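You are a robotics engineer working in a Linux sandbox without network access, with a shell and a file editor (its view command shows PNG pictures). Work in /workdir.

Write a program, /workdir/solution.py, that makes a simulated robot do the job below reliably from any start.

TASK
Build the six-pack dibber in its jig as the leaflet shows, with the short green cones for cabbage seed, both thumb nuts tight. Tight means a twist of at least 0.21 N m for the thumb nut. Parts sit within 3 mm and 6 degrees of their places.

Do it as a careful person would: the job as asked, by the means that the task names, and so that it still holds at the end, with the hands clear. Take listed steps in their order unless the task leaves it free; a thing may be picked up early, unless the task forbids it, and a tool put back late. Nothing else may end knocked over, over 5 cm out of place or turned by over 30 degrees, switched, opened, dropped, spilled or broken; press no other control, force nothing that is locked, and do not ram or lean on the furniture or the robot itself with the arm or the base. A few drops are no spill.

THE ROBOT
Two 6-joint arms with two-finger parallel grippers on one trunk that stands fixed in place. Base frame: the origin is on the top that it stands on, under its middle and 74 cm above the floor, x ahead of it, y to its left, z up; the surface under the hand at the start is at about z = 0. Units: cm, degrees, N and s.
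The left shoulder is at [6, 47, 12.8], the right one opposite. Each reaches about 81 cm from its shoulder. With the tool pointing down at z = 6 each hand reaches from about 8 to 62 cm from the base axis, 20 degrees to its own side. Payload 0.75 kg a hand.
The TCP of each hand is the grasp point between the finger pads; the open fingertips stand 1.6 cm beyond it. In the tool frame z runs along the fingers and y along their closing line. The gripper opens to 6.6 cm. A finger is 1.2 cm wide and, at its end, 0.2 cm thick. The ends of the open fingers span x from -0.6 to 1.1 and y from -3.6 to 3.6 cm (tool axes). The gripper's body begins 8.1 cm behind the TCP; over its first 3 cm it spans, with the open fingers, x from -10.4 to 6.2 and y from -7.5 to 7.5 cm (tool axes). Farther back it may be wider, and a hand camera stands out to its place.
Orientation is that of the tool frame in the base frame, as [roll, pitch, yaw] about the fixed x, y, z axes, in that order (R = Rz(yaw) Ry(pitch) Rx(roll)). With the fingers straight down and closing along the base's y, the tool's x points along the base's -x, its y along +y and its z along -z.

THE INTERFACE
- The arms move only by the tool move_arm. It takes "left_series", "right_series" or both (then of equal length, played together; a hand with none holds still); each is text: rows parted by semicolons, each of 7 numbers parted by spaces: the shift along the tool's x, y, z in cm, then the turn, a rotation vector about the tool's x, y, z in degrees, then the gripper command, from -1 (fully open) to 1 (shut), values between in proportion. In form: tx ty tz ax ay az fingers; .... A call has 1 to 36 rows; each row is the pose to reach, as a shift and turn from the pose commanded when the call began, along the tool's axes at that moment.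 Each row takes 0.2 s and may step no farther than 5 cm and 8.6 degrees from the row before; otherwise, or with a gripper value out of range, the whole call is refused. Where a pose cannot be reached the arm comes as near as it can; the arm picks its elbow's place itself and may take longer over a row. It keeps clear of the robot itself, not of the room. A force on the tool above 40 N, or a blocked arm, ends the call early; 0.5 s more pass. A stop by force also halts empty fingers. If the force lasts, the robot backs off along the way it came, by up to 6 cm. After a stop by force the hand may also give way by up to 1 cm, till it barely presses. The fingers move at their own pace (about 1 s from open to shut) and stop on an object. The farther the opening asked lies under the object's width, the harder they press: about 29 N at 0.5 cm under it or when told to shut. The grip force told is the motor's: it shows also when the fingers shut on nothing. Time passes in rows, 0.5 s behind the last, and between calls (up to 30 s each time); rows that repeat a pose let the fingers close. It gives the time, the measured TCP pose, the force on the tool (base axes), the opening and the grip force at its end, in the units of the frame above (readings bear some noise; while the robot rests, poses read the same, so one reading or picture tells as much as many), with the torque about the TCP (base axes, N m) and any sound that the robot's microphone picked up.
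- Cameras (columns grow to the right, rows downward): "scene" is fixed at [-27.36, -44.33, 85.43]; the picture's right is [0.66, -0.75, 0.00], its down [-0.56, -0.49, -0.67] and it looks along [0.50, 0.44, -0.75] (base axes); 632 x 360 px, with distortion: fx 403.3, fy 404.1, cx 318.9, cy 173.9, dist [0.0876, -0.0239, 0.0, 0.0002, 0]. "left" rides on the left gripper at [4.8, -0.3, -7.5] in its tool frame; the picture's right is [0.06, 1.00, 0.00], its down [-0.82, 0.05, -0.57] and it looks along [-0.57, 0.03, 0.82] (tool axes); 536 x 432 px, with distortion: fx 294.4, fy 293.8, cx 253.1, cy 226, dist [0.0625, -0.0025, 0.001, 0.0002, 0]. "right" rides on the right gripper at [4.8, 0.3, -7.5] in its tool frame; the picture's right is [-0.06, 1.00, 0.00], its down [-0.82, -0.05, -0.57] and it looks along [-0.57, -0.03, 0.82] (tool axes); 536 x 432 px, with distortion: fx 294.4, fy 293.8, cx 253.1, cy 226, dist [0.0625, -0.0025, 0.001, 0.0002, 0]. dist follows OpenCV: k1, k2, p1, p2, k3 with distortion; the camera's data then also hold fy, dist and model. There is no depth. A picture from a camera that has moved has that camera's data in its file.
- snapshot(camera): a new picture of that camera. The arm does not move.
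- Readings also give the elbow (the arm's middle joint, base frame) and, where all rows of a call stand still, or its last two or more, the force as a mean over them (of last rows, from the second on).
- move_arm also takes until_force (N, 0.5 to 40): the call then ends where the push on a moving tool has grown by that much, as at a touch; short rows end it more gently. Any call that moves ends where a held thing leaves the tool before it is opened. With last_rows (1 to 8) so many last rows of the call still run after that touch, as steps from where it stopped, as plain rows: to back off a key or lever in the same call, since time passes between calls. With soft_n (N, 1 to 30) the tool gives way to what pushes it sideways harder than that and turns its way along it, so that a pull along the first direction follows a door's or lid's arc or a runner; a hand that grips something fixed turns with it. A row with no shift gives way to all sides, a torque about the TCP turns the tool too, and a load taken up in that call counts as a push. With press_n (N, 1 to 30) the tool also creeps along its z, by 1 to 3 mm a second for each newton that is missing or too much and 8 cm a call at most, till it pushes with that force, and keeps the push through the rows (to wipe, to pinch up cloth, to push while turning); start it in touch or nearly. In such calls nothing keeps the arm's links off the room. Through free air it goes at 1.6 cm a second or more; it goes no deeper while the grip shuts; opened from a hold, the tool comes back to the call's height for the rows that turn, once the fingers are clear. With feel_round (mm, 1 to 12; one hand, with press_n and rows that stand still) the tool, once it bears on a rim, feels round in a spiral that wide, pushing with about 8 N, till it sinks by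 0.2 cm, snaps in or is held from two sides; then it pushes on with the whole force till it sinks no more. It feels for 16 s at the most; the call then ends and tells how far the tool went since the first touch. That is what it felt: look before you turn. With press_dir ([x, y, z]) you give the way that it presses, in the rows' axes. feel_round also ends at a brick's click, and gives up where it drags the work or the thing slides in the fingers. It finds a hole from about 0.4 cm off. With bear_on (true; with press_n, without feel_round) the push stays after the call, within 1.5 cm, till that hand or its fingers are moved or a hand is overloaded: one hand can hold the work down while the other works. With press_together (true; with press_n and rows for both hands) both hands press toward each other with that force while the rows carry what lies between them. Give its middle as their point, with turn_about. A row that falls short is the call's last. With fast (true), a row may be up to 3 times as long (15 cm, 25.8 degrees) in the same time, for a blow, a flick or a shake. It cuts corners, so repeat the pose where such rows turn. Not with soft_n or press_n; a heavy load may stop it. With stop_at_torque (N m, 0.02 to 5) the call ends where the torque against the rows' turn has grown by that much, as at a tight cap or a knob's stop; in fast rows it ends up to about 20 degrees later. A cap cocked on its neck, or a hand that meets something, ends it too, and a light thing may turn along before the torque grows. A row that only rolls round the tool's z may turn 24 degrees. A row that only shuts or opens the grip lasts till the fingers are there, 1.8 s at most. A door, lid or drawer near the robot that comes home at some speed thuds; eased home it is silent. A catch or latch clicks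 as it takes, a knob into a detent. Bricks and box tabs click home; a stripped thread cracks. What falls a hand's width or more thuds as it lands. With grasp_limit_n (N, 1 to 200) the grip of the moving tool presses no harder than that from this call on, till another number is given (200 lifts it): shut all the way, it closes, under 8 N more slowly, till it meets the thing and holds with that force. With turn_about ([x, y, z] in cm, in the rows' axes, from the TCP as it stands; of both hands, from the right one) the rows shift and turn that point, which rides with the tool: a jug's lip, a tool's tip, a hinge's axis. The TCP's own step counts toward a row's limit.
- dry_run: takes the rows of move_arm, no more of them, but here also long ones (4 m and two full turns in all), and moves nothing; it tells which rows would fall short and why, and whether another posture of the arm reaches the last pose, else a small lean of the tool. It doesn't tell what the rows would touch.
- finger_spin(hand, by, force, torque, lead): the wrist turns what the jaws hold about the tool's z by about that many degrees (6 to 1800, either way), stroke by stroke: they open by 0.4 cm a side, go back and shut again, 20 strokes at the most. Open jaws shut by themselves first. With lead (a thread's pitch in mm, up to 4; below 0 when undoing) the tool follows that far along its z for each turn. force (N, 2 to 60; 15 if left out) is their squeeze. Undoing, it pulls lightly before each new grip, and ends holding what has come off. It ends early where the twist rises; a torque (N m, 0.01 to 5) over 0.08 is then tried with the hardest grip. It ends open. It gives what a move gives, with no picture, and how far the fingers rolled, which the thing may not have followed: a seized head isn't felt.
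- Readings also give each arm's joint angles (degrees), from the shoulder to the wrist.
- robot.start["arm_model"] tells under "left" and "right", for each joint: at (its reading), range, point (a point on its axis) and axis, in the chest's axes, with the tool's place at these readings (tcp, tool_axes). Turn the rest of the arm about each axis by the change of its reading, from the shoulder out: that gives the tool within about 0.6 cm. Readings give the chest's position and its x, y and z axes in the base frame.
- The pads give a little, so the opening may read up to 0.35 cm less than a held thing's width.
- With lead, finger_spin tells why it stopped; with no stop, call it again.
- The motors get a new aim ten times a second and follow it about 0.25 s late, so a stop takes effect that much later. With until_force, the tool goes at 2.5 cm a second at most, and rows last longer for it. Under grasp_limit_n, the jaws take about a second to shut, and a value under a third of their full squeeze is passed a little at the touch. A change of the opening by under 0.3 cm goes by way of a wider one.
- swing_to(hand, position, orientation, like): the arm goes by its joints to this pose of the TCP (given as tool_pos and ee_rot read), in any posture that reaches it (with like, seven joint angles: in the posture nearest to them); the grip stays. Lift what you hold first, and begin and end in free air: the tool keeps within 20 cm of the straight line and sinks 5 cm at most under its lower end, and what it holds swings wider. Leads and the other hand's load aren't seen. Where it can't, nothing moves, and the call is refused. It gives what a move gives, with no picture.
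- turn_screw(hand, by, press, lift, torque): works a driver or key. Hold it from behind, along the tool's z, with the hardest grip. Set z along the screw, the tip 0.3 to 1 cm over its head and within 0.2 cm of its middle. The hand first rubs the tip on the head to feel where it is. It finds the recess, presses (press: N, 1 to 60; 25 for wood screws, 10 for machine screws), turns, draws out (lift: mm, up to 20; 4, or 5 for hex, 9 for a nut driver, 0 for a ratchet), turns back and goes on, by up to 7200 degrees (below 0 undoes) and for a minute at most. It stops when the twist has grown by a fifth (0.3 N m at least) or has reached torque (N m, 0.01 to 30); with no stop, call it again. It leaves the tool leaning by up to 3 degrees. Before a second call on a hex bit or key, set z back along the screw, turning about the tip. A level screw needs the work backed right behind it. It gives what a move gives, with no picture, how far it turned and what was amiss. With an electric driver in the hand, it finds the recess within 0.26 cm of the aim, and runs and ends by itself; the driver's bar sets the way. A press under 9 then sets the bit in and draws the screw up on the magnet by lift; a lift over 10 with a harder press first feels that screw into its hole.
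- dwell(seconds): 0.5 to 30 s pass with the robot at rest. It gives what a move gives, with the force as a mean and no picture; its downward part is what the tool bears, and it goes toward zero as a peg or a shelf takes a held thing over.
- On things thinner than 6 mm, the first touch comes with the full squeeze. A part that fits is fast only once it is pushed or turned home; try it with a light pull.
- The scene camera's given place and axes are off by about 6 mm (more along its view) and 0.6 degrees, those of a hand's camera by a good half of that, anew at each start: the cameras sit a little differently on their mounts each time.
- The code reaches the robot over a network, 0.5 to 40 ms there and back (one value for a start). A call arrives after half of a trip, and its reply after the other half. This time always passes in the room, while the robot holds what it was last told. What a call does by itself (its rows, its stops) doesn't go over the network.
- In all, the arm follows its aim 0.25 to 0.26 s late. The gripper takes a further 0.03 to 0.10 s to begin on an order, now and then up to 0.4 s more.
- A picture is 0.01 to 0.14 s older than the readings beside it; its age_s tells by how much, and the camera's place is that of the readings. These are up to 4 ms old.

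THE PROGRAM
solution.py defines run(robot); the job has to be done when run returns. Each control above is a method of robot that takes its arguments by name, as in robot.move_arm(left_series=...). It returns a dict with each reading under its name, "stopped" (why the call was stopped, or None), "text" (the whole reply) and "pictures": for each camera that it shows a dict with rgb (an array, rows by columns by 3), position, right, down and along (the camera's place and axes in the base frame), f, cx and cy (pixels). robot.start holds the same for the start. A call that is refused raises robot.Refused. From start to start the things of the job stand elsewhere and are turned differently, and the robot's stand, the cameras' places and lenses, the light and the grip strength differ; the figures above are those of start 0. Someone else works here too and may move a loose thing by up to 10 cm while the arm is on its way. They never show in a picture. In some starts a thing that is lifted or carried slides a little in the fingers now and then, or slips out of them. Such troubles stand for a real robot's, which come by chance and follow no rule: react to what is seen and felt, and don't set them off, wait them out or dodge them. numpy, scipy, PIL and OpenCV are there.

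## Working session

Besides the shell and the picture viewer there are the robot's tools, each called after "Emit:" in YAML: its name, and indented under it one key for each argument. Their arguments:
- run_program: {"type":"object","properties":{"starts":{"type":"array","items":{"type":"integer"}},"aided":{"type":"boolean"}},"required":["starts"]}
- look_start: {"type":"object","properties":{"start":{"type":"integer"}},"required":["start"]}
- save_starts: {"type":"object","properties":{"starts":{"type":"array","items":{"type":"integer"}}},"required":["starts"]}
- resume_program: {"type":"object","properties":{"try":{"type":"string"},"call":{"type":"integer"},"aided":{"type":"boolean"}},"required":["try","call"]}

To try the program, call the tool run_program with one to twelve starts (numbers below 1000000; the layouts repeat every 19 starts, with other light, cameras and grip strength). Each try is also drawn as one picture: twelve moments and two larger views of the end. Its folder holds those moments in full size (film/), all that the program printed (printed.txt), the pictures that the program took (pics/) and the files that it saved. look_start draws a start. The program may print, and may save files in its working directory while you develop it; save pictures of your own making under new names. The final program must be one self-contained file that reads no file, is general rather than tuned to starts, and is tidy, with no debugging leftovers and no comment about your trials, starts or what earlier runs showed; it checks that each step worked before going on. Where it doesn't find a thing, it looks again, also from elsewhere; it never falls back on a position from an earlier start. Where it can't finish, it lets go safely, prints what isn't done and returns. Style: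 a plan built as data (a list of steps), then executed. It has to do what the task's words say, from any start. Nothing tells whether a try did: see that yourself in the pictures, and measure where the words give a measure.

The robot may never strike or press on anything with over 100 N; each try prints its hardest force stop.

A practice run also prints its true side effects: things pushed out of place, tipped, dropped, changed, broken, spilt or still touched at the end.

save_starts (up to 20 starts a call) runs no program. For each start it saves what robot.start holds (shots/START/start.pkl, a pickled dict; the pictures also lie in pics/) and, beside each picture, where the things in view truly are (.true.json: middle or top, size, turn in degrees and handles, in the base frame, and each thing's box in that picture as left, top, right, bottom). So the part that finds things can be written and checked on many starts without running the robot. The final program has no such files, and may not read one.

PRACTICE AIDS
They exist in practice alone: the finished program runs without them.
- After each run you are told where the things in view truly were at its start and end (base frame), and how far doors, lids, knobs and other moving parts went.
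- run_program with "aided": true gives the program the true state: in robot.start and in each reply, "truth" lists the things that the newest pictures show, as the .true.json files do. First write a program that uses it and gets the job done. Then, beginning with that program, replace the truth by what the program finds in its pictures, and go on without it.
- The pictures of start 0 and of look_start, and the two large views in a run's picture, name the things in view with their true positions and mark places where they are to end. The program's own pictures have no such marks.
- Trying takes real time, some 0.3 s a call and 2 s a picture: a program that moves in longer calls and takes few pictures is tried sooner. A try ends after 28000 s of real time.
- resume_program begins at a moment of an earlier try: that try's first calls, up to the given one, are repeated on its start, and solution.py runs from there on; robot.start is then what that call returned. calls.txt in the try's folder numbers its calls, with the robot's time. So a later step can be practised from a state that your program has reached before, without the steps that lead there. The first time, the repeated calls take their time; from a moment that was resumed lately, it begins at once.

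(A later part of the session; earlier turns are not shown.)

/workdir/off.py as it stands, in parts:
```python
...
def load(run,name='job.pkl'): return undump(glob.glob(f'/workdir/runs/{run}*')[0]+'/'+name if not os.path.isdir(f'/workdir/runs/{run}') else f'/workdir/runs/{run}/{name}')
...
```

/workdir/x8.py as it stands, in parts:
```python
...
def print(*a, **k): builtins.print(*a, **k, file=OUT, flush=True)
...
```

```bash
cd /workdir; cat src/50_routes.py src/55_grasps.py src/70_job.py
```

```text
# ---------------------------------------------------------------- routes and viewpoints

TRAVEL_ROOM = 3.0


def room(chain, joints, spheres, solids):
    """The distance of each sphere of an arm from the bench, the solids and, for the hand, the upper arm."""
    centres, radii = chain.spheres(joints, spheres)
    out, upper_arm = centres - chain.shoulder, unit(centres[..., -1:, :] - chain.shoulder)
    own = length(out - np.clip(np.sum(out * upper_arm, -1), 0, UPPER_ARM)[..., None] * upper_arm) - 4
    own[..., len(spheres):] = np.inf
    return np.min([centres[..., 2], own] + [solid.distance(centres) for solid in solids], 0) - radii


def raised(joints, degrees):
    """The arm swung up at the shoulder, the hand kept about as it points."""
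    return np.clip(joints + np.array([0, -1, 0, 0, 1, 0]) * degrees, np.minimum(JOINT_LOW, joints),
                   np.maximum(JOINT_HIGH, joints))


def climb(chain, joints, rise):
    """Waypoints straight up while the arm reaches, then up by the shoulder at about a degree for each cm."""
    steps = np.arange(1.0, rise + 0.5)
    upright = chain.joints(shifted(chain.pose(joints), steps[:, None] * UP))
    count = int(np.cumprod(within_limits(upright) & (abs(upright - joints).max(-1) < 60)).sum())
    waypoints = list(upright[:count][::-3][::-1])
    return waypoints + ([raised(([joints] + waypoints)[-1], rise - count)] if count < len(steps) else [])


def route(chain, start, goal, spheres, solids):
    """Joint waypoints that keep their distance, which may only be less close to both ends."""
    rng, rises = np.random.default_rng(0), (0, 4, 8, 13, 19, 26)
    ups, downs = [climb(chain, start, rise) for rise in rises], [climb(chain, goal, rise)[::-1] for rise in rises]
    options = [ups[a] + downs[b] + [goal] for a, b in sorted(np.ndindex(len(rises), len(rises)), key=sum)]
    for a, b in rng.integers(0, 4, (60, 2)):
        detour = np.clip((start + goal) / 2 + rng.normal((0, -25, 20, 0, 0, 0), 20), JOINT_LOW, JOINT_HIGH)
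        options.append(ups[a] + [detour] + downs[b] + [goal])
    best, best_spare = None, -np.inf
    for option in options:
        knots = [start] + option
        path = np.vstack([np.linspace(a, b, int(abs(b - a).max() / 2) + 2) for a, b in zip(knots, knots[1:])])
        free = room(chain, path, spheres, solids).min(-1)
        gone = np.r_[0, np.cumsum(length(np.diff(chain.pose(path)[:, :3, 3], axis=0)))]
        spare = (free - np.minimum(TRAVEL_ROOM, np.minimum(free[0] + np.maximum(gone - 5, 0) / 3,
                                                           free[-1] + np.maximum(gone[-1] - gone - 5, 0) / 3))).min()
        if spare > -0.15:
            return option
        if spare > best_spare and free.min() > min(1.0, free[0], free[-1]) - 0.3:
            best, best_spare = option, spare
    if best is None:
        raise Setback("there is no clear way for the arm")
    return best


def viewpoints(arm, target, distances, solids, hiding, rng):
    """Joint angles from which the hand camera sees the target points."""
    tries = 4000
    towards = turn(2, rng.uniform(0, 360, tries)) @ turn(1, 180 - 42 * np.sqrt(rng.random(tries)))
    cameras = frame(target.mean(0) - rng.uniform(*distances, (tries, 1)) * towards[:, :, 2],
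                    towards @ turn(2, rng.uniform(0, 360, tries)) @ turn(0, -18))
    joints = arm.chain.joints(cameras @ inverse(arm.mount))
    usable = within_limits(joints) & within_limits(joints + 6) & within_limits(joints - 6) & (abs(joints[:, 3]) < 65)
    joints, eyes = joints[usable], cameras[usable, :3, 3]
    usable = room(arm.chain, joints, hand_spheres(FINGER_OPEN), solids).min(-1) > TRAVEL_ROOM + 1
    for solid in hiding:
        usable &= np.array([solid.hides(eye, target).mean() < 0.3 for eye in eyes], bool)
    return joints[usable]


def unlikeness(joints, other):
    return length((joints - other) * (1, 1, 1, 1, 1, 0.4))


def most_unlike(joints, count):
    """So many of the sets of joint angles, as unlike each other as can be."""
    chosen = []
    while len(chosen) < min(count, len(joints)):
        chosen.append(joints[np.min([unlikeness(joints, other) for other in chosen or [joints.mean(0)]], 0).argmax()])
    return sorted(chosen, key=lambda angles: angles[5])


# ---------------------------------------------------------------- choosing how to carry a part

LOOK_BACK, LIFT, PLAY, RELAY_COST = 7.0, 3.0, 1.0, 3.0
Goal = namedtuple("Goal", "pose hover drop seat")
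Goal.__doc__ = "Where a part is to be; how high above that its way down begins and it is let go; its seat, if any."
Carry = namedtuple("Carry", "cost part arm grip take goal")
Carry.__doc__ = "The next move of a part: take is its present pose, turned about its axis to suit the grip."


def strain(arm, tools, spheres, solids):
    """The cost of taking the tool through poses (first axis): infinite if out of reach or in collision."""
    joints = arm.chain.joints(tools)
    usable = (within_limits(joints) & (joints[..., 2] - arm.offsets[2] > 25)).all(0) & (np.ptp(joints, axis=0) < 45).all(-1)
    cost = np.full(usable.shape, np.inf)
    if usable.any():
        joints, spot = joints[:, usable], tools[0][usable][0, :3, 3]
        solids = [solid for solid in solids if solid.distance(spot) < 16 + 4 * solid.half[2]]
        need = np.r_[0.07 + 0.045 * (FINGERTIP - spheres[:, 2]), [2.0] * 8]
        spare = (room(arm.chain, joints, spheres, solids) / need).min((0, 2))
        elbow, roll, bend, spin = np.moveaxis(joints[..., 2:] - (max(arm.offsets[2], 0), 0, 0, 0), -1, 0)
        excess = np.stack([(48 - elbow) / 12, (39 - elbow) / 4, (elbow - 150) / 12, (abs(roll) - 50) / 30,
                           (bend - 110) / 12, (35 - bend) / 12, (abs(spin) - 60) / 130])
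        crowding = 2 * np.maximum(3.5 / np.maximum(spare, 1) - 1, 0)
        cost[usable] = np.where(spare > 1, crowding + (np.maximum(excess, 0).max(1) ** 2).sum(0), np.inf)
    return cost


def grip_costs(arms, kind, pose, rises, backs, solids):
    """For each arm, turn of the part and grip: the cost of being there, so much higher and so much farther back."""
    tools = (pose @ kind.turns)[:, None] @ np.array([grip.tool for grip in kind.grips])
    tools = np.array([shifted(tools, rise * UP) for rise in rises] + [tools @ frame(-back * UP) for back in backs])
    widths, costs = np.array([grip.width for grip in kind.grips]), np.zeros((len(arms), *tools.shape[1:3]))
    for cost, arm in zip(costs, arms):
        for width in set(widths):
            cost[:, widths == width] = strain(arm, tools[:, :, widths == width], hand_spheres(width + PLAY), solids)
    return costs


def lift_from(pose):
    """How far a part goes straight up when it is taken; one that may hang on the studs has to come off them."""
    return max(STUD_TOP + 0.6 - pose[2, 3], LIFT) if pose[2, 3] > PLATE_TOP + 1.5 else LIFT


def way_down(goal):
    return np.linspace(goal.drop, goal.hover, int((goal.hover - goal.drop) / 2.5) + 2)


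def plan_carry(arms, parts, goals, solids, rests, dislike):
    """Shares out the goals among the parts and returns the best move to make now, if need be to one of the rests.

    solids(part) lists all that is in the way of that part; rests() lists free places on the bench;
    dislike is an added cost for each arm, turn of the part and grip.
    """
    kind = parts[0].kind
    own = np.array([grip.cost for grip in kind.grips])
    unfit = np.array([0 if grip.seats else np.inf for grip in kind.grips])

    def taking(pose, part):
        return grip_costs(arms, kind, pose, (0, lift_from(pose)), (LOOK_BACK / 3, LOOK_BACK), solids(part)) + own + dislike

    def putting(goal):
        costs = grip_costs(arms, kind, goal.pose, way_down(goal), (), solids(parts[0] if len(parts) == 1 else None))
        return costs.min(1) + (0 if goal.seat is None else unfit)

    def table(takes, puts):
        return np.array([[(take.min(1) + put).min() for put in puts] for take in takes])

    takes, puts = [taking(part.pose, part) for part in parts], [putting(goal) for goal in goals]
    totals, stops = table(takes, puts)[:, None], list(goals)
    if totals[:, 0][linear_sum_assignment(np.minimum(totals[:, 0], 99))].max() > 2 * RELAY_COST:
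        stops += rests()
        puts += [putting(rest) for rest in stops[len(goals):]]
        onward = table([taking(rest.pose, parts[0]) for rest in stops[len(goals):]], puts) + RELAY_COST
        if onward.size:
            direct, between = onward[:, :len(goals)], onward[:, len(goals):]
            remaining = np.minimum(direct, (between[:, :, None] + direct).min(1))
            totals = np.concatenate([totals, table(takes, puts[len(goals):])[:, :, None] + remaining], 1)
    p, g = min(zip(*linear_sum_assignment(np.minimum(totals.min(1), 99))), key=lambda pair: totals[pair[0], :, pair[1]].min())
    via = totals[p, :, g].argmin()
    stop = len(goals) + via - 1 if via else g
    costs = takes[p] + puts[stop][:, None]
    a, t, h = np.unravel_index(costs.argmin(), costs.shape)
    return Carry(totals[p, via, g], parts[p], arms[a], kind.grips[h], parts[p].pose @ kind.turns[t], stops[stop])


def free_rests(kind, poses, solids):
    """Places on the bench for a part in such poses, with room about them and where both hands can best reach."""
    spots = np.array([(x, y, 1) for x in range(14, 53, 2) for y in range(-30, 31, 2)], float)
    span = np.hypot(spots[:, 0] - 6, abs(spots[:, 1]) + 47)
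    rests = []
    for rest in poses:
        points = spots[:, None] + apply(rest, kind.spheres()[:, :3])
        free = np.min([solid.distance(points).min(1) for solid in solids], 0) - kind.spheres()[0, 3]
        merit = np.where(free > 1.5, np.minimum(free, 7) - 0.6 * np.maximum(span - 51, 0), -np.inf)
        for _ in range(2 if lean(rest) else 4):
            if np.isfinite(merit.max()):
                spot = spots[merit.argmax()]
                rests.append(Goal(shifted(rest, spot - UP), LIFT, 0.1, None))
                merit[length(spots - spot) < 12] = -np.inf
    return rests


def plan_nudge(arms, part, solids, rng):
    """A push with shut fingers that takes a part out into the open: the arm, the 'grip' it begins at, and the shift."""
    skin, spheres = apply(part.pose, part.kind.skin), hand_spheres(0)
    least = min(0.1, *(solid.distance(skin).min() for solid in solids)) - 0.1
    pushes = []
    for way in turn(2, np.arange(0, 360, 15))[:, :, 0]:
        for shift in way * np.arange(1.0, 7)[:, None]:
            if min(solid.distance(skin + shift).min() for solid in solids) < least:
                break
            pushes.append((min(5, *(solid.distance(part.middle + shift + 2 * UP) for solid in solids))
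                           + 0.1 * length(shift) - 0.1 * length(part.middle + shift - (30, 0, 0)) + 0.7 * rng.random(), shift))
    swings, slants = turn(2, rng.uniform(0, 360, 300)), 35 * rng.random(300)
    hands = frame(rot=swings @ turn(1, slants) @ turn(2, rng.uniform(0, 360, 300)) @ POINTING_DOWN)
    for _, shift in sorted((push for push in pushes if length(push[1]) > 1.5), key=lambda push: -push[0])[:40]:
        start = part.middle + unit(shift) * (((skin - part.middle) @ unit(shift)).min() - 1)
        start[2] = (skin[:, 2].min() + part.middle[2]) / 2 + 0.1
        tools = shifted(hands, start) @ frame((-0.3, 0, -FINGERTIP))
        shift = shift + unit(shift)
        path = np.array([tools, shifted(tools, shift / 2), shifted(tools, shift), tools @ frame(-LOOK_BACK * UP)])
        hidden = np.maximum(-tools[:, :3, 0] @ unit(shift), 0)
        costs = np.array([strain(arm, path, spheres, solids) + slants / 20 + 2 * hidden for arm in arms])
        a, t = np.unravel_index(costs.argmin(), costs.shape)
        if np.isfinite(costs[a, t]) and min(solid.distance(tools[t, :3, 3]) for solid in part.solids()) > 0.5:
            return arms[a], Grip(inverse(part.pose) @ tools[t], -PLAY, 0, 0, False), shift
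    raise Setback(f"no hand gets at the {part.kind.name}")


# ---------------------------------------------------------------- the bench

PARKED = np.array([0.0, -22, 95, 0, 102, 0])
SURVEY = np.array([[7, 4, 82, -16, 106, -56], [85, -38, 118, -29, 111, -73], [29, 11, 52, -14, 102, -140],
                   [91, -21, 95, -20, 72, -149], [104, -14, 83, 5, 112, 76], [39, -11, 90, 24, 69, 142],
                   [34, 14, 50, 38, 98, 121], [22, 18, 46, 36, 107, 111]], float)
SEEN = 0.55
PITCH, NUT_HOME = 0.125, 13.9


def seats(jig, kind):
    """Where the parts of a kind go."""
    if kind is CONE:
        return [Goal(jig @ frame((*hole, PLATE_TOP - 3)), 3.8, 0.4, i) for i, hole in enumerate(HOLES)]
    z, drop = {KEEPER: (6.7, 0.2), SPACER: (7.9, 0.2), HANDLE: (11.9, 0.2), NUT: (STUD_TOP - 0.15, -0.3)}[kind]
    return [Goal(jig @ frame((*spot, z)), STUD_TOP + 0.6 - z, drop, i)
            for i, spot in enumerate(STUDS if kind.is_round else [(0, 0)])]


class Bench:
    """What is known of the bench, and the ways to learn more and to move the arms over it."""

    def __init__(self, robot):
        self.arms = [Arm(robot, "left"), Arm(robot, "right")]
        self.jig = self.leaflet = self.block = None
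        self.views, self.plate_traces, self.parts = [], [], []
        self.rng, self.setbacks = np.random.default_rng(0), 0

    def fixtures(self):
        solids = ROBOT_SOLIDS + (jig_solids(self.jig) if self.jig is not None else [])
        return solids + (leaflet_solids(self.leaflet) if self.leaflet is not None else [])

    def hiding(self):
        """The known things that are not parts."""
        return self.fixtures() + ([Solid(self.block, 9.5, 5, BLOCK_TOP)] if self.block is not None else [])

    def in_sight(self, but=None):
        return self.hiding() + [solid for part in self.parts if part is not but
                                for solid in part.solids(but is not None and part.kind is but.kind)]

    def obstacles(self, but=None):
        solids = self.in_sight(but) + KEPT_FREE + (UNSEEN_SOLIDS[1:] if self.leaflet is None else [])
        return solids + ([Solid(self.block, 8.2, 3.6, BLOCK_TOP + 1)] if self.block is not None else UNSEEN_SOLIDS[:1])

    def loose(self, kind):
        return [part for part in self.parts if part.kind is kind and part.seat is None]

    def seated(self, kind):
        return [part for part in self.parts if part.kind is kind and part.seat is not None]

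    def missing(self, kind):
        return kind.count - sum(part.kind is kind for part in self.parts)

    def free_seats(self, kind):
        return [goal for goal in seats(self.jig, kind) if goal.seat not in [part.seat for part in self.seated(kind)]]

    def travel(self, arm, goal, opening=None, part=None, held=None):
        """Takes an arm to joint angles, with the other arm out of the way; held is the part's pose in the hand."""
        for other in self.arms:
            if other is not arm and abs(other.joints - PARKED).max() > 12:
                self.drive(other, PARKED)
        self.drive(arm, goal, opening, part, held)

    def drive(self, arm, goal, opening=None, part=None, held=None):
        spheres = hand_spheres(arm.opening)
        if opening is not None:
            spheres = np.r_[spheres, hand_spheres(opening)]
        if part is not None:
            load = part.kind.spheres()
            spheres = np.r_[spheres, np.c_[apply(held, load[:, :3]), load[:, 3]]]
        waypoints = route(arm.chain, arm.joints, goal, spheres, self.obstacles(part))
        arm.reset_aim()
        arm.asked_opening = arm.asked_opening if opening is None else opening
        stopped = arm.follow(waypoints)
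        if stopped:
            raise Setback(stopped)

    def look_from(self, arm, places):
        views = []
        for joints in places:
            self.travel(arm, joints, FINGER_OPEN)
            views.append(arm.look())
        return views

    def viewpoints(self, arm, target, distances, hiding=()):
        return viewpoints(arm, target, distances, self.obstacles(), hiding, self.rng)

    def survey(self):
        """Views of the whole bench; from the second time on, from somewhat other places."""
        views, varied = [], bool(self.views)
        for arm in self.arms:
            places = np.clip(SURVEY + varied * self.rng.normal(0, (8, 2, 2, 8, 4, 25), SURVEY.shape), JOINT_LOW, JOINT_HIGH)
            free = room(arm.chain, places, hand_spheres(FINGER_OPEN), self.obstacles()).min(-1) > TRAVEL_ROOM
            views += self.look_from(arm, np.where(free[:, None], places, SURVEY))
        return views

    def look_about(self, spot):
        arm, target = self.arms[int(spot[1] < 0)], ring(3, spot[2], spot, 8)
        places = self.viewpoints(arm, target, (24, 34), [solid for solid in self.hiding() if solid.distance(target).min() > 0.3])
        return self.look_from(arm, most_unlike(places, 5)) or self.survey()

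    def follow_plate(self, views):
        """The plate has some play in the jig. Tells whether the views show where it is now."""
        solids = stud_solids(self.jig) + [solid for part in self.parts for solid in part.solids()]
        pose, share, traces = fit(views, PLATE_CONTOURS, self.jig, (0.15, 0.15, 0, 0, 0, 0.7), solids)
        LOG_TEXT("plate %.2f %d %s" % (share, sum(trace.sought.sum() for trace in traces), to_row(inverse(self.jig) @ pose)))
        SHOTS.append(("plate", views[0], -1, pose, share, self.jig, TAP and TAP.n))
        if share < 0.7 or sum(trace.sought.sum() for trace in traces) < 80:
            return False
        for part in self.parts:
            if part.seat is not None:
                part.pose = pose @ inverse(self.jig) @ part.pose
        self.jig = pose
        return True

    def sight_plate(self, arm, like):
        """Looks steeply down on the plate, with the arm in a posture like the given one."""
        middle = apply(self.jig, (0, 0, PLATE_TOP))
        places = self.viewpoints(arm, middle[None], (21, 27))
        slants = angle_between((arm.chain.pose(places) @ arm.mount)[:, :3, 3] - middle, UP)
        for joints in places[np.argsort(unlikeness(places, like) + 2 * slants)[:40:15]]:
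            if self.follow_plate(self.look_from(arm, [joints])):
                return

    def review(self, views):
        """Brings all that is loose up to date with new views."""
        self.block = find_block(views, self.fixtures(), self.jig, self.block)
        for part in [part for part in self.parts if part.seat is None]:
            near = showing(views, part.middle, self.in_sight(part))
            if len(near) > 1 and part.kind.locate(near, part.pose, 0.02, self.in_sight(part))[1] < SEEN - 0.1:
                self.parts.remove(part)
        chart = Chart((-24, -58), (72, 58))
        for kind in KINDS:
            if self.missing(kind):
                solids = self.hiding() + [solid for part in self.parts if part.seat is not None for solid in part.solids()]
                self.parts += seek(views, kind, chart, solids, self.parts)[:self.missing(kind)]
        LOG_PARTS(self, views)

    def search(self, part, spot):
        """Looks for a part that is not where it should be: in the free seats, about a spot, then everywhere."""
        self.parts.remove(part)
        part.seat, views = None, self.look_about(spot)
        for goal in self.free_seats(part.kind):
            near = showing(views, apply(goal.pose, (0, 0, part.kind.height + 1)), self.hiding())
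            if near and (self.check_seat(part, goal, near) or self.check_studs(part, goal, near)):
                self.parts.append(part)
                break
        self.review(views)
        if any(self.missing(kind) for kind in KINDS):
            self.review(self.survey() + views)

    def check_seat(self, part, goal, views):
        """Takes the part as seated if the views show it so. A nut may be anywhere along its thread."""
        kind, travel = part.kind, goal.pose[2, 3] - NUT_HOME if part.kind is NUT else 0
        pose, share = max((kind.fit(views, shifted(goal.pose, -depth * UP), (0.1, 0.1, 0.15, 0.7, 0.7, 0.7), self.in_sight(part))
                           for depth in np.arange(0, travel + 0.1, 0.375)), key=lambda result: result[1])
        seat = shifted(goal.pose, -np.clip(goal.pose[2, 3] - pose[2, 3], 0, travel) * UP)
        LOG("placed", views[0], kind, pose, share, goal.pose)
        if share < SEEN or length(kind.middle(pose) - kind.middle(seat)) > 0.5 or lean(pose) > 6:
            return False
        part.pose, part.seat = seat, goal.seat
        return True

    def check_studs(self, part, goal, views):
        """Takes the part as loose on the studs if the views show it stuck on its way down them."""
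        if part.kind not in SLIDING:
            return False
        kind = part.kind
        guesses = [kind.tilted(shifted(goal.pose, rise * UP), tilt) for rise in np.arange(goal.hover - 1.9, 0.4, -0.7)
                   for tilt in ((0,) if kind.is_round else (-5, 0, 5))]
        pose, share = max((kind.fit(views[:4], guess, (0.1, 0.1, 0.3, 2, 2, 0.7), self.in_sight(part)) for guess in guesses),
                          key=lambda result: result[1])
        LOG("stuck", views[0], kind, pose, share, goal.pose)
        if share > SEEN:
            part.pose = pose
        return share > SEEN
```

```bash
cd /workdir; cat src/80_fit.py src/90_plan.py
```

```text
# ---------------------------------------------------------------- handling the parts

class Hand:
    """An arm at work on one part."""

    def __init__(self, bench, part, arm, grip):
        self.bench, self.part, self.kind, self.arm, self.grip = bench, part, part.kind, arm, grip
        self.held, self.taken, self.share = inverse(grip.tool), None, None
        self.opening = min(grip.width + PLAY, FINGER_OPEN)

    def holds(self):
        return self.arm.asked_opening == 0 and any(abs(self.arm.opening - grip.width) < 0.45 for grip in self.kind.grips)

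    def tool_for(self, pose, rise=0.0):
        return shifted(pose, rise * UP) @ inverse(self.held)

    def approach(self):
        """Brings the open fingers around the part, seeing it from ever closer by."""
        arm, part = self.arm, self.part
        self.bench.travel(arm, arm.chain.joints(self.tool_for(part.pose) @ frame(-LOOK_BACK * UP)), self.opening)
        for back, tolerance in ((LOOK_BACK / 3, 0.2), (0, 0.08)):
            view = arm.look()
            doubt = (0.4, 0.4, 0, 0, 0, 2) if lean(part.pose) < 0.1 else (0.1, 0.2, 0.1, 2, 2, 2)
            pose, share = self.kind.fit([view], part.pose, doubt, self.bench.in_sight(part), (12, 7, 4, 2))
            LOG("before", view, self.kind, pose, share, part.pose)
            if share < SEEN - 0.1 * (not back):
                raise Setback(f"the {self.kind.name} is not where it was")
            part.pose, goal = pose, self.tool_for(pose) @ frame(-back * UP)
            if room(arm.chain, arm.chain.joints(goal), hand_spheres(self.opening), self.bench.obstacles(part)).min() < -0.1:
                raise Setback(f"there is no room for the hand at the {self.kind.name}")
            if arm.line(goal):
                raise Setback("the hand met something")
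            arm.settle(goal, tolerance)

    def close(self):
        self.arm.set_fingers(0)
        self.taken = self.arm.pose
        if not self.holds():
            raise Setback(f"the {self.kind.name} is not in the grip")

    def pick(self):
        self.approach()
        self.close()
        error = apply(inverse(self.arm.pose), self.part.middle) - self.kind.middle(self.held)
        self.held = shifted(self.held, error * (1, 0, 1))
        self.measure()
        if self.arm.line(shifted(self.arm.pose, lift_from(self.part.pose) * UP)):
            raise Setback(f"the {self.kind.name} did not come along")
        self.measure()

    def measure(self):
        """Sees how the part sits in the fingers. A round part's depth and tilt are taken from that only once it has slid."""
        if not self.holds():
            raise Setback(f"the {self.kind.name} has left the grip")
        view, solids = self.arm.look(), self.bench.in_sight(self.part)
        tool = view.camera @ inverse(self.arm.mount)
        guess = tool @ self.held
        from_above = abs(unit(view.camera[:3, 3] - self.kind.middle(guess)) @ guess[:3, 2]) > 0.6
        doubt = (0.2 * from_above, 0.1, 0.2 * (not from_above), 0, 0, 0) if self.kind.is_round else (0.2, 0.1, 0.2, 0.5, 2, 0.5)
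        pose, share = self.kind.fit([view], guess, doubt, solids, (12, 7, 4, 2))
        moved = self.kind.is_round and self.share is not None and length(pose[:3, 3] - guess[:3, 3]) > 0.12
        LOG("held", view, self.kind, pose, share, guess)
        if moved or share < max(SEEN, (self.share or 0) - 0.2):
            slid, better = max((self.kind.fit([view], self.kind.tilted(shifted(guess, -fall * UP), tilt),
                                              (0.3, 0.1, 0.3, 1, 5, 1), solids, (16, 10, 6, 3, 2))
                                for fall in (0, 0.5) for tilt in (0, -10, 10)), key=lambda result: result[1])
            LOG("slid", view, self.kind, slid, better, guess)
            if moved or better > max(share + 0.12, 0.72 if self.kind is NUT else SEEN):
                pose, share = slid, 0 if self.kind is NUT else better
            if share < 0.35 and self.grip.seats:
                raise Setback(f"the {self.kind.name} sits badly in the fingers")
        if share < SEEN and not self.grip.seats:
            pose = guess
        self.part.pose, self.held, self.share = pose, inverse(tool) @ pose, share

    def best_turn(self, goal):
        """How to turn the part at the goal, how far the hand can roll on from there, and at what height to let go."""
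        solids = self.bench.obstacles(self.part)
        for drop in goal.drop + np.array([0, 0.25, 0.5, 0.8]):
            tools = np.array([self.tool_for(goal.pose @ self.kind.turns, rise) for rise in way_down(goal._replace(drop=drop))])
            costs = strain(self.arm, tools, hand_spheres(self.opening), solids)
            if np.isfinite(costs.min()):
                rolls = arcs(np.isfinite(costs))
                best = (costs - rolls * (self.kind is NUT and goal.seat is not None)).argmin()
                return self.kind.turns[best], rolls[best], drop
        raise Setback(f"the {self.kind.name} cannot be set down as it sits in the fingers")

    def put(self, goal):
        """Sets the part down, by stages and as far as it goes."""
        arm = self.arm
        turned, arc, drop = self.best_turn(goal)
        pose = goal.pose @ turned
        above = arm.chain.joints(self.tool_for(pose, goal.hover))
        self.bench.travel(arm, raised(above, 3), part=self.part, held=self.held)
        arm.follow([above], APPROACH_STEP)
        self.measure()
        self.align(pose, goal.hover, 0.3 if goal.seat is None else 0.07)
        if goal.seat is not None and self.kind in SLIDING:
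            self.slide_on(pose, goal.hover)
        else:
            self.lower(pose, goal.hover, drop)
        if self.kind is NUT and goal.seat is not None:
            self.roll(shifted(pose, drop * UP), 0, arc)
        self.withdraw(goal.hover - drop)
        self.part.pose = goal.pose
        if goal.seat is not None and not self.bench.check_seat(self.part, goal, [arm.look()]):
            raise Setback(f"the {self.kind.name} is not in its place")

    def align(self, pose, rise, tolerance):
        self.arm.settle(self.tool_for(pose, rise), tolerance, apply(self.held, self.kind.skin))

    def height_over(self, pose):
        return (apply(self.arm.pose @ self.held, self.kind.skin) - apply(pose, self.kind.skin))[:, 2].max()

    def lower(self, pose, start, end):
        for rise in np.linspace(start, end, int((start - end) / 2) + 2)[1:]:
            if self.arm.line(self.tool_for(pose, rise), FITTING_STEP, touching=True) or self.height_over(pose) > rise + 1:
                raise Setback(f"the {self.kind.name} does not go down into its place")
            LOG_TEXT("down %.1f lag %.2f" % (rise, self.height_over(pose) - rise))

    def on_studs(self):
        """Whether the held part is down past the threads, from where pulling it off would lift the plate."""
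        middle = self.kind.middle(self.arm.pose @ self.held)
        return self.kind in SLIDING and middle[2] - self.kind.height / 2 < STUD_SHOULDER - 0.7 and any(
            length((middle - goal.pose[:3, 3])[:2]) < 1 for goal in seats(self.bench.jig, self.kind))

    def slide_on(self, pose, hover):
        """Feels the part down over the studs' tops and shoulders; if it sticks there, it starts afresh a little aside."""
        for attempt in range(12):
            before = self.height_over(pose)
            self.arm.feel_down(max(before, 1))
            if not (self.kind.is_round and self.holds()):
                self.measure()
            LOG_TEXT("felt %.2f -> %.2f" % (before, self.height_over(pose)))
            stuck = self.height_over(pose) > before - 0.4
            if self.height_over(pose) < 0.6 or stuck and self.on_studs():
                return
            if stuck:
                self.arm.line(shifted(self.arm.pose, (hover + 0.5 - self.height_over(pose)) * UP))
                self.arm.reset_aim()
                self.measure()
                self.align(pose @ frame(0.06 * np.sqrt(attempt) * turn(2, 137.5 * attempt)[:, 0]), hover, 0.07)
        raise Setback(f"the {self.kind.name} does not go onto the studs")

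    def roll(self, pose, start, end, **options):
        """Turns the hand along a nut's thread, between two angles from the nut's pose."""
        angles = np.linspace(start, end, int(abs(end - start) / 10) + 2)[1:]
        tools = self.tool_for(pose @ frame(-PITCH * angles[:, None] / 360 * UP, turn(2, -angles)))
        return self.arm.follow(self.arm.chain.joints(tools), touching=True, **options)

    def withdraw(self, rise):
        """Opens the fingers and takes them up and away; with one under the part, they first draw back."""
        arm = self.arm
        arm.set_fingers(max(self.opening, arm.opening))
        if abs(arm.pose[2, 1]) > 0.5:
            arm.line(arm.pose @ frame(-2.5 * UP))
        arm.follow(climb(arm.chain, arm.joints, max(rise, 2) + 3), APPROACH_STEP)

    def put_back(self):
        """Returns a part that is still held to where it was taken."""
        arm = self.arm
        if length(arm.pose[:3, 3] - self.taken[:3, 3]) > 1:
            if length(self.part.middle - self.bench.jig[:3, 3]) < 20:
                arm.follow(climb(arm.chain, arm.joints, max(STUD_TOP + 1 - self.part.pose[2, 3], 1)), APPROACH_STEP)
            self.bench.travel(arm, arm.chain.joints(shifted(self.taken, LIFT * UP)), part=self.part, held=self.held)
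            arm.line(shifted(self.taken, 0.1 * UP), FITTING_STEP, touching=True)
        self.part.pose = arm.pose @ self.held

    def carry(self, goal):
        """Moves the part to the goal. After a setback it is put back and looked for."""
        if goal.seat is not None and self.kind is not CONE:
            self.bench.sight_plate(self.arm, self.arm.chain.joints(self.tool_for(goal.pose @ self.best_turn(goal)[0], goal.hover)))
            goal = seats(self.bench.jig, self.kind)[goal.seat]
        try:
            self.pick()
            self.put(goal)
        except MISHAPS as setback:
            LOG_TEXT(setback)
            if self.holds() and not self.on_studs():
                self.put_back()
            spot = self.kind.middle(self.arm.pose @ self.held) if self.arm.asked_opening == 0 else self.part.middle
            self.withdraw(3)
            self.bench.search(self.part, np.minimum(spot, (np.inf, np.inf, PLATE_TOP)))
            raise

    def nudge(self, shift):
        """Pushes the part over the bench and looks where it has got to."""
        try:
            self.approach()
            self.arm.line(shifted(self.tool_for(self.part.pose), shift), FITTING_STEP, touching=True)
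        finally:
            self.withdraw(4)
            self.bench.search(self.part, self.part.middle + shift / 2)


def arcs(free):
    """For each of the turns of a round part: by how many degrees the hand can roll on from there, clockwise."""
    return np.array([max(np.cumprod(np.roll(free[::-1], k + 1)).sum() - 1, 0) for k in range(len(free))]) * 360 / len(free)


# ---------------------------------------------------------------- the thumb nuts

SNUG, TIGHT, AMPLY_TIGHT, TWIST_PER_DEGREE = 0.17, 0.33, 0.41, 0.006
OVER_NUT = 1.6


class Spinner(Hand):
    """A hand that turns a nut on its stud, stroke by stroke. The twists that it reads include up to 0.1 N m of friction."""

    def __init__(self, bench, nut, enough_arc):
        poses = frame(nut.pose[:3, 3]) @ NUT.turns
        options = [(arm, grip, arcs(np.isfinite(strain(
            arm, np.array([shifted(poses @ grip.tool, rise * UP) for rise in (-0.5, OVER_NUT)]),
            hand_spheres(grip.width + 1.3), bench.obstacles(nut))))) for arm in bench.arms for grip in NUT.grips if grip.seats]
        arm, grip, arc = max(options, key=lambda option: min(option[2].max(), enough_arc + option[2].max() / 100)
                             - 2 * abs(option[1].tilt))
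        if not arc.max():
            raise Setback("no hand can turn the thumb nut")
        super().__init__(bench, nut, arm, grip)
        self.opening, self.arc, nut.pose = grip.width + 1.3, arc.max(), poses[arc.argmax()]
        self.turned, self.step = 0, 6

    def roll_back(self, tolerance):
        """Opens and returns to where a stroke begins, over the nut so that the fingers cannot catch on the handle."""
        arm, nut = self.arm, self.part
        arm.set_fingers(self.opening)
        arm.line(shifted(arm.pose, OVER_NUT * UP))
        arm.reset_aim()
        nut.pose = shifted(nut.pose, -min(PITCH * self.turned / 360, nut.pose[2, 3] - NUT_HOME) * UP)
        if self.roll(shifted(nut.pose, OVER_NUT * UP), self.turned, 0):
            raise Setback("the hand met something")
        arm.settle(self.tool_for(nut.pose, OVER_NUT), 0.25)
        arm.line(self.tool_for(nut.pose))
        arm.settle(self.tool_for(nut.pose), tolerance)
        self.turned = 0

    def advance(self, degrees, **options):
        """Turns on by so many degrees, as far as the stroke allows. Returns why it was stopped, or None."""
        start, self.turned = self.turned, min(self.turned + degrees, self.arc)
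        stopped = self.roll(self.part.pose, start, self.turned, **options)
        if stopped:
            self.turned = max((heading(self.part.pose[:3, 0]) - heading((self.arm.pose @ self.held)[:3, 0]) + 10) % 360 - 10, 1)
        if not self.holds():
            raise Setback("the thumb nut has left the grip")
        return stopped

    def spin(self):
        """Whole strokes, while the nut is far from the handle and turns freely."""
        while self.part.pose[2, 3] > NUT_HOME + 0.3:
            self.close()
            stopped = self.advance(self.arc, stop_at_torque=0.14)
            LOG_TEXT("spin %d z %.2f %s" % (self.turned, self.part.pose[2, 3], self.arm.pose[:3, 3]))
            self.roll_back(0.13)
            if stopped:
                return

    def stroke(self, wanted):
        """One stroke, by steps that grow while the nut runs free and shorten near the wanted twist. Returns the most."""
        idle = self.arm.mean_twist()
        self.close()
        end, most = self.arc, 0
        while self.turned < end and most < wanted:
            if self.advance(self.step):
                raise Setback("the hand met something")
            twist = self.arm.mean_twist() - idle
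            LOG_TEXT("turn %d %.2f w %.2f z %.2f idle %.2f" % (self.turned, twist, self.arm.opening, self.part.pose[2, 3], idle))
            most = max(most, twist)
            if most < SNUG - 0.02:
                self.step = min(2.5 * self.step, 42)
            else:
                longest = 1.4 * self.step if self.step < 15 else 10
                self.step, end = np.clip(0.5 * (wanted - most) / TWIST_PER_DEGREE, 5, longest), min(end, self.turned + 60)
        return most

    def turn_to(self, wanted):
        """Turns till the twist is read; three strokes that get the nut tight before the fingers slip also do."""
        self.spin()
        tight = 0
        for _ in range(int(3000 / self.arc) + 10):
            most = self.stroke(wanted)
            tight += most > TIGHT
            if most >= wanted or tight == 3:
                return
            self.step = self.step if most < SNUG - 0.02 else 6
            self.roll_back(0.08)
        raise Setback("the thumb nut does not get tight")


# ---------------------------------------------------------------- the steps

def find_jig(bench):
    if not bench.views:
        for arm in bench.arms:
            arm.reset_aim()
            arm.line(shifted(arm.pose, (-5, 0, 7)), TRAVEL_STEP)
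    views = bench.survey()
    bench.views += views
    for arm in bench.arms:
        arm.bench_colour = np.median(np.concatenate([view.rgb[view.clear > 0][::20] for view in views if view.arm is arm]), 0)
    for view in views:
        found = find_plate(view, bench.jig)
        if found:
            bench.jig = on_bench(*found[0][:2, 3], heading(found[0][:3, 0]))
            bench.plate_traces.append(found[1])
    if len(bench.plate_traces) < 2:
        raise Setback("the dibber plate is not to be seen")
    bench.jig = calibrate(bench.arms, bench.plate_traces, bench.jig)[0]
    bench.leaflet = find_leaflet(bench.views, bench.hiding())
    bench.block = find_block(bench.views, bench.fixtures(), bench.jig)


def calibrate_hands(bench):
    for arm in bench.arms[::-1]:
        for joints in most_unlike(bench.viewpoints(arm, apply(bench.jig, corners(4, 2, PLATE_TOP)), (18, 30)), 7):
            view, = bench.look_from(arm, [joints])
            bench.views.append(view)
            _, share, (trace,) = fit([view], PLATE_CONTOURS, bench.jig, np.repeat((0.7, 2), 3),
                                     stud_solids(bench.jig), (12, 7, 4, 2, 2))
            found = (bench.jig, trace) if share > 0.6 and trace.sought.sum() > 150 else find_plate(view, bench.jig)
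            if found:
                bench.plate_traces.append(found[1])
                bench.jig = calibrate(bench.arms, bench.plate_traces, bench.jig)[0]
    bench.jig, miss = calibrate(bench.arms, bench.plate_traces, bench.jig)
    LOG_TEXT("calibrated %d %.2f" % (len(bench.plate_traces), miss))
    if miss > 0.6 or min(sum(trace.view.arm is arm for trace in bench.plate_traces) for arm in bench.arms) < 6:
        raise Setback("the hands have not seen the plate well enough")


def find_parts(bench):
    bench.leaflet = None
    bench.leaflet = find_leaflet(bench.views, bench.hiding())
    bench.review(bench.views)
    if bench.leaflet is None or bench.block is None or any(bench.missing(kind) for kind in KINDS):
        bench.views += bench.survey()
        bench.review(bench.views)


def work_free(bench, part):
    """Tips over or pushes a part that no grip takes to its place, and looks where it has got to."""
    tippings = free_rests(part.kind, part.kind.tippings, bench.obstacles(part))
    carry = tippings and plan_carry(bench.arms, [part], tippings, bench.obstacles, list, 0)
    if carry and np.isfinite(carry.cost):
        LOG_CARRY(bench, carry)
        part.pose = carry.take
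        Hand(bench, part, carry.arm, carry.grip).carry(carry.goal)
        bench.search(part, part.middle)
    else:
        arm, grip, shift = plan_nudge(bench.arms, part, bench.obstacles(part), bench.rng)
        Hand(bench, part, arm, grip).nudge(shift)


def fit_all(bench, kind):
    for _ in range(3 * kind.count + 1):
        if not bench.free_seats(kind):
            return
        if not bench.loose(kind):
            bench.review(bench.survey())
        if not bench.loose(kind):
            raise Setback(f"a {kind.name} is not to be seen")
        dislike = bench.setbacks * bench.rng.random((2, len(kind.turns), len(kind.grips)))
        carry = plan_carry(bench.arms, bench.loose(kind), bench.free_seats(kind), bench.obstacles,
                           lambda: free_rests(kind, kind.rests, bench.obstacles()), dislike)
        LOG_CARRY(bench, carry)
        if np.isinf(carry.cost):
            work_free(bench, carry.part)
            raise Setback(f"a {kind.name} had to be tipped over or pushed out into the open")
        carry.part.pose = carry.take
        Hand(bench, carry.part, carry.arm, carry.grip).carry(carry.goal)
        bench.setbacks = 0
    raise Setback(f"a {kind.name} does not get nearer to its place")


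def turn_nut(bench, seat, twist):
    fit_all(bench, NUT)
    nut, = [part for part in bench.seated(NUT) if part.seat == seat]
    hand = Spinner(bench, nut, 360 if twist == SNUG else 60)
    LOG_CARRY(bench, Carry(hand.arc, nut, hand.arm, hand.grip, nut.pose, seats(bench.jig, NUT)[seat]))
    try:
        hand.approach()
        hand.turn_to(twist + 0.002 * abs(hand.grip.tilt))
    except MISHAPS as setback:
        LOG_TEXT(setback)
        hand.withdraw(0)
        bench.search(nut, nut.middle)
        raise
    hand.withdraw(0)


def inspect(bench):
    """A last look at the handle and the nuts."""
    for part in bench.seated(HANDLE) + bench.seated(NUT):
        views = bench.look_about(part.middle)
        if not bench.check_seat(part, seats(bench.jig, part.kind)[part.seat], views) or part.pose[2, 3] > NUT_HOME + 0.3:
            raise Setback(f"the {part.kind.name} does not sit as it should")


def let_go(bench):
    """Sets down whatever a hand still holds, right where it is."""
    for arm in bench.arms:
        if arm.asked_opening == 0 and arm.opening > 0.5:
            with suppress(*MISHAPS):
                arm.line(shifted(arm.pose, min(3 - arm.pose[2, 3], 0) * UP), FITTING_STEP, touching=True, until_force=15)
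                arm.set_fingers(arm.opening + PLAY)
                arm.follow(climb(arm.chain, arm.joints, 8), APPROACH_STEP)


def park(bench):
    for arm in bench.arms:
        bench.drive(arm, PARKED)


Step = namedtuple("Step", "words action arguments tries")
PLAN = [
    Step("find the jig with the dibber plate", find_jig, (), 3),
    Step("calibrate the hands on the plate", calibrate_hands, (), 3),
    Step("find the parts", find_parts, (), 2),
    Step("set the six short green cones in the plate", fit_all, (CONE,), 14),
    Step("lay the keeper plate on the cones", fit_all, (KEEPER,), 8),
    Step("slide the two spacers onto the studs", fit_all, (SPACER,), 10),
    Step("lay the handle on the spacers", fit_all, (HANDLE,), 8),
    Step("start the two thumb nuts", fit_all, (NUT,), 12),
    Step("run the first thumb nut down", turn_nut, (0, SNUG), 4),
    Step("run the second thumb nut down", turn_nut, (1, SNUG), 4),
    Step("tighten the second thumb nut", turn_nut, (1, AMPLY_TIGHT), 3),
    Step("tighten the first thumb nut", turn_nut, (0, AMPLY_TIGHT), 3),
    Step("try the second thumb nut again", turn_nut, (1, AMPLY_TIGHT), 3),
    Step("look the dibber over", inspect, (), 2),
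    Step("take the hands clear", park, (), 2),
]


def carry_out(bench, step):
    for bench.setbacks in range(step.tries):
        try:
            step.action(bench, *step.arguments)
            return True
        except MISHAPS as setback:
            print(f"Setback in '{step.words}': {setback}")
            LOG_ERROR(setback)
            let_go(bench)
    return False


def run(robot):
    bench = Bench(robot)
    for index, step in enumerate(PLAN):
        if not carry_out(bench, step):
            carry_out(bench, PLAN[-1])
            print("Not done: " + "; ".join(step.words for step in PLAN[index:-1] or PLAN[-1:]))
            return
    print("The dibber is built and both thumb nuts are tight.")
```

```bash
cd /workdir; cat t64.py; cat ed.py; cat su.sh; cat o.sh; cat off.py; ls runs | tail -30; cp -r src src_028
```

```text
# cone fits with other contour shades, over logged shots
from off import *
import off
base=SHADES['green']; res={}
variants={'old':base,'d.5':lambda g,b,l:base(g,b,l)-0.5*l,'d1':lambda g,b,l:base(g,b,l)-l,'w':lambda g,b,l:base(g,b,l)-0.5*ramp(l,-0.1,0.25)}
for r in sorted(glob.glob('runs/028_start*'))+sorted(glob.glob('runs/025_start*'))[:5]:
    b,S=load(r[5:]); seated=[]
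    for s in S:
        if s[0]=='review' or s[2]!=0 or s[0]=='slid': continue
        tag,v,k,pose,share,guess,n=s
        if tag=='placed':
            if share>.55: seated.append(Part(CONE,guess))
            if share<.15: continue
        solids=b.hiding()+[x for p in seated if length(p.middle-CONE.middle(guess))>1 for x in p.solids(True)]
        fa=abs(unit(v.camera[:3,3]-CONE.middle(guess))@guess[:3,2])>.6
        doubt={'held':(0.2*fa,0.1,0.2*(not fa),0,0,0),'placed':(0.1,0.1,0.15,.7,.7,.7),'before':(.4,.4,0,0,0,2) if lean(guess)<.1 else (.1,.2,.1,2,2,2)}[tag]
        row=[]
        for name,f in variants.items():
            SHADES['green']=f; p,sh=CONE.fit([v],guess,doubt,solids,(12,7,4,2) if tag!='placed' else (7,4,2,2)); row+=[sh,length(p[:3,3]-guess[:3,3])]
        res.setdefault(tag,[]).append(row)
        if min(row[::2])<.6: print(r[-7:],n,tag,np.round(row,2))
for t,a in res.items(): a=np.array(a); print(t,len(a),a.mean(0),(a[:,::2]<.6).sum(0))
def sub(f,a,b,n=1):
    s=open('/workdir/src/'+f).read(); assert s.count(a)==n,(f,s.count(a),a); open('/workdir/src/'+f,'w').write(s.replace(a,b))
def between(f,a,b,new):
    s=open('/workdir/src/'+f).read(); assert s.count(a)==1,(f,s.count(a),a); i=s.index(a); j=s.index(b,i+len(a)) if b else len(s); open('/workdir/src/'+f,'w').write(s[:i]+new+s[j:])
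#!/bin/bash
# su.sh run... : setbacks with call numbers
for r in "$@"; do echo "== $r"; awk '{ if (match($0,/\[[0-9]+\]/) && RSTART<4) n=substr($0,RSTART+1,RLENGTH-2)+0; if ($0 ~ /^Setback|ERROR|REFUSED|force on the tool passed/ && $0 !~ /on purpose/) {sub(/Setback in .[^:]*: /,""); sub(/short cone/,"cone"); s=substr($0,1,60); if (s==p) c++; else {if (p!="") printf "%d %s%s; ", m, p, (c>1?" x" c:""); p=s; c=1; m=n}} } END {if (p!="") printf "%d %s%s\n", m, p, (c>1?" x" c:"")}' runs/$r/out.txt; done
#!/bin/bash
# o.sh run from to : compact out.txt lines by call number
awk -v a=$2 -v b=$3 '{ if (match($0,/\[[0-9]+\]/) && RSTART<4) n=substr($0,RSTART+1,RLENGTH-2)+0; if (n>=a && n<=b) print }' runs/$1/out.txt | sed 's/  */ /g; s/-0\. /0 /g; s/ 0\. / 0 /g; s/-0\.\]/0]/; s/leaflet True//' | cut -c1-${W:-200}
# offline helpers: from off import *
import sys, json, glob, os
src=''.join(open(f).read() for f in sorted(glob.glob('/workdir/src/*.py')))+open('/workdir/dev.py').read()
exec(compile(src,'lib.py','exec'))
from tools_m import montage
def load(run,name='job.pkl'): return undump(glob.glob(f'/workdir/runs/{run}*')[0]+'/'+name if not os.path.isdir(f'/workdir/runs/{run}') else f'/workdir/runs/{run}/{name}')
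def logof(run): return pickle.load(open(f'/workdir/runs/{run}/log.pkl','rb'))
def truth(k):
    T={}
    for f in glob.glob(f'/workdir/shots/{k%19}/pics/*.true.json'):
        d=json.load(open(f)); d=d if isinstance(d,list) else d.get('things',d)
        for t in d: T[(t['name'],tuple(t['centre']))]=t
    return list(T.values())
def colour_chart(views,chart,z,solids=()):
    pts=np.dstack([chart.grid,np.full(chart.grid.shape[:2],z)]); tot=0; W=0
    for v in views:
        cam=v.camera; sh=v.shows(pts.reshape(-1,3),cam,solids).reshape(pts.shape[:2]); d=length(pts-cam[:3,3]); w=sh*((cam[2,3]-z)/d)**3*np.minimum(35/d,1.3)**2
        tot=tot+w[...,None]*v.colours(v.pixels(pts,cam))/v.arm.bench_colour*[140,130,115]; W=W+w
    return (tot/np.maximum(W,.02)[...,None]).clip(0,255).astype(np.uint8)[::-1,::-1,::-1].copy()
def grey(a): return cv2.cvtColor((np.clip(a,0,1)*255).astype(np.uint8)[::-1,::-1].copy(),cv2.COLOR_GRAY2BGR)
def draw(view,contours=(),pose=None,trace=None,scale=1,crop=None,gam=.8):
    im=cv2.resize((255*(view.rgb[...,::-1]/255.)**gam).astype(np.uint8),None,fx=scale,fy=scale,interpolation=cv2.INTER_CUBIC); cam=view.camera; U=[]
    for _,c,loc,_ in (view.outlines(contours,inverse(pose)@cam) if contours else []):
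        if len(loc):
            u=(view.pixels(apply(pose,loc),cam)+.5)*scale-.5; U.append(u)
            for p in u: cv2.circle(im,tuple((p*16).round().astype(int)),8,(0,0,255),-1,cv2.LINE_AA,4)
    if crop:
        c=(np.concatenate(U).mean(0) if U else np.array(im.shape[1::-1])/2).astype(int); im=cv2.copyMakeBorder(im,crop,crop,crop,crop,0); c=c.clip(0,np.array(im.shape[1::-1])-2*crop)
        im=im[c[1]:c[1]+2*crop,c[0]:c[0]+2*crop]
    return im

def old(run):
    j=load(run)
    for a in j.arms:
        if not hasattr(a,'nominal'): a.chain=a.nominal=Chain(a.side)
    j.jig,m=calibrate(j.arms,j.plate_traces,j.jig); j.block=None; j.block=find_block(j.views,j.hiding(),j.jig)
    return j

_undump=undump
def undump(name,robot=None):
    o=_undump(name,robot); b=o[0] if isinstance(o,tuple) else o
    for a in getattr(b,'arms',[]):
        for c in (a.chain,a.nominal):
            if not hasattr(c,'base'): c.base=frame(c.shoulder)
    return o
Solid.alike=False
024_start34
024_start35
024_start36
024_start37
025_start26
025_start28
025_start29
025_start30
025_start31
025_start36
025_start37
025_start39
025_start40
025_start41
025_start42
025_start43
026_start31
027_start31
028_start44
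028_start45
028_start46
028_start47
028_start48
028_start49
028_start50
028_start51
028_start52
028_start53
028_start54
028_start55
```

```bash
cd /workdir; cat > t65.py <<'E'
# vertical force readings after moves, by tool height
import pickle,glob,numpy as np
R=[]
for r in sorted(glob.glob('runs/025_start*')):
    L=pickle.load(open(r+'/log.pkl','rb'))
    for name,k,o in L:
        if name!='move_arm' or 'press_n' in k: continue
        h='left' if 'left_series' in k else 'right'
        R.append((o[h+'_tool_pos'][2],o[h+'_wrist_force'][2],o[h+'_width']))
R=np.array(R)
for lo,hi in((-5,3),(3,6),(6,9),(9,14),(14,18),(18,99)):
    m=(R[:,0]>lo)&(R[:,0]<=hi); print(lo,hi,m.sum(),np.percentile(R[m,1],[1,10,50,90,99]).round(1),(R[m,1]>13).mean().round(3))
E
python3 t65.py
```

```text
-5 3 293 [-5.6 -3.5  1.6  5.3 17.6] 0.031
3 6 558 [-7.5 -5.5  1.2  4.4 15.4] 0.014
6 9 415 [-6.9 -5.8  1.9  4.   6.1] 0.002
9 14 891 [-5.9 -4.3  0.6  3.7  4.5] 0.001
14 18 7289 [-6.6 -4.4  0.2  4.3 13. ] 0.01
18 99 2283 [-10.5  -7.4  -1.6   5.1   7. ] 0.002
```

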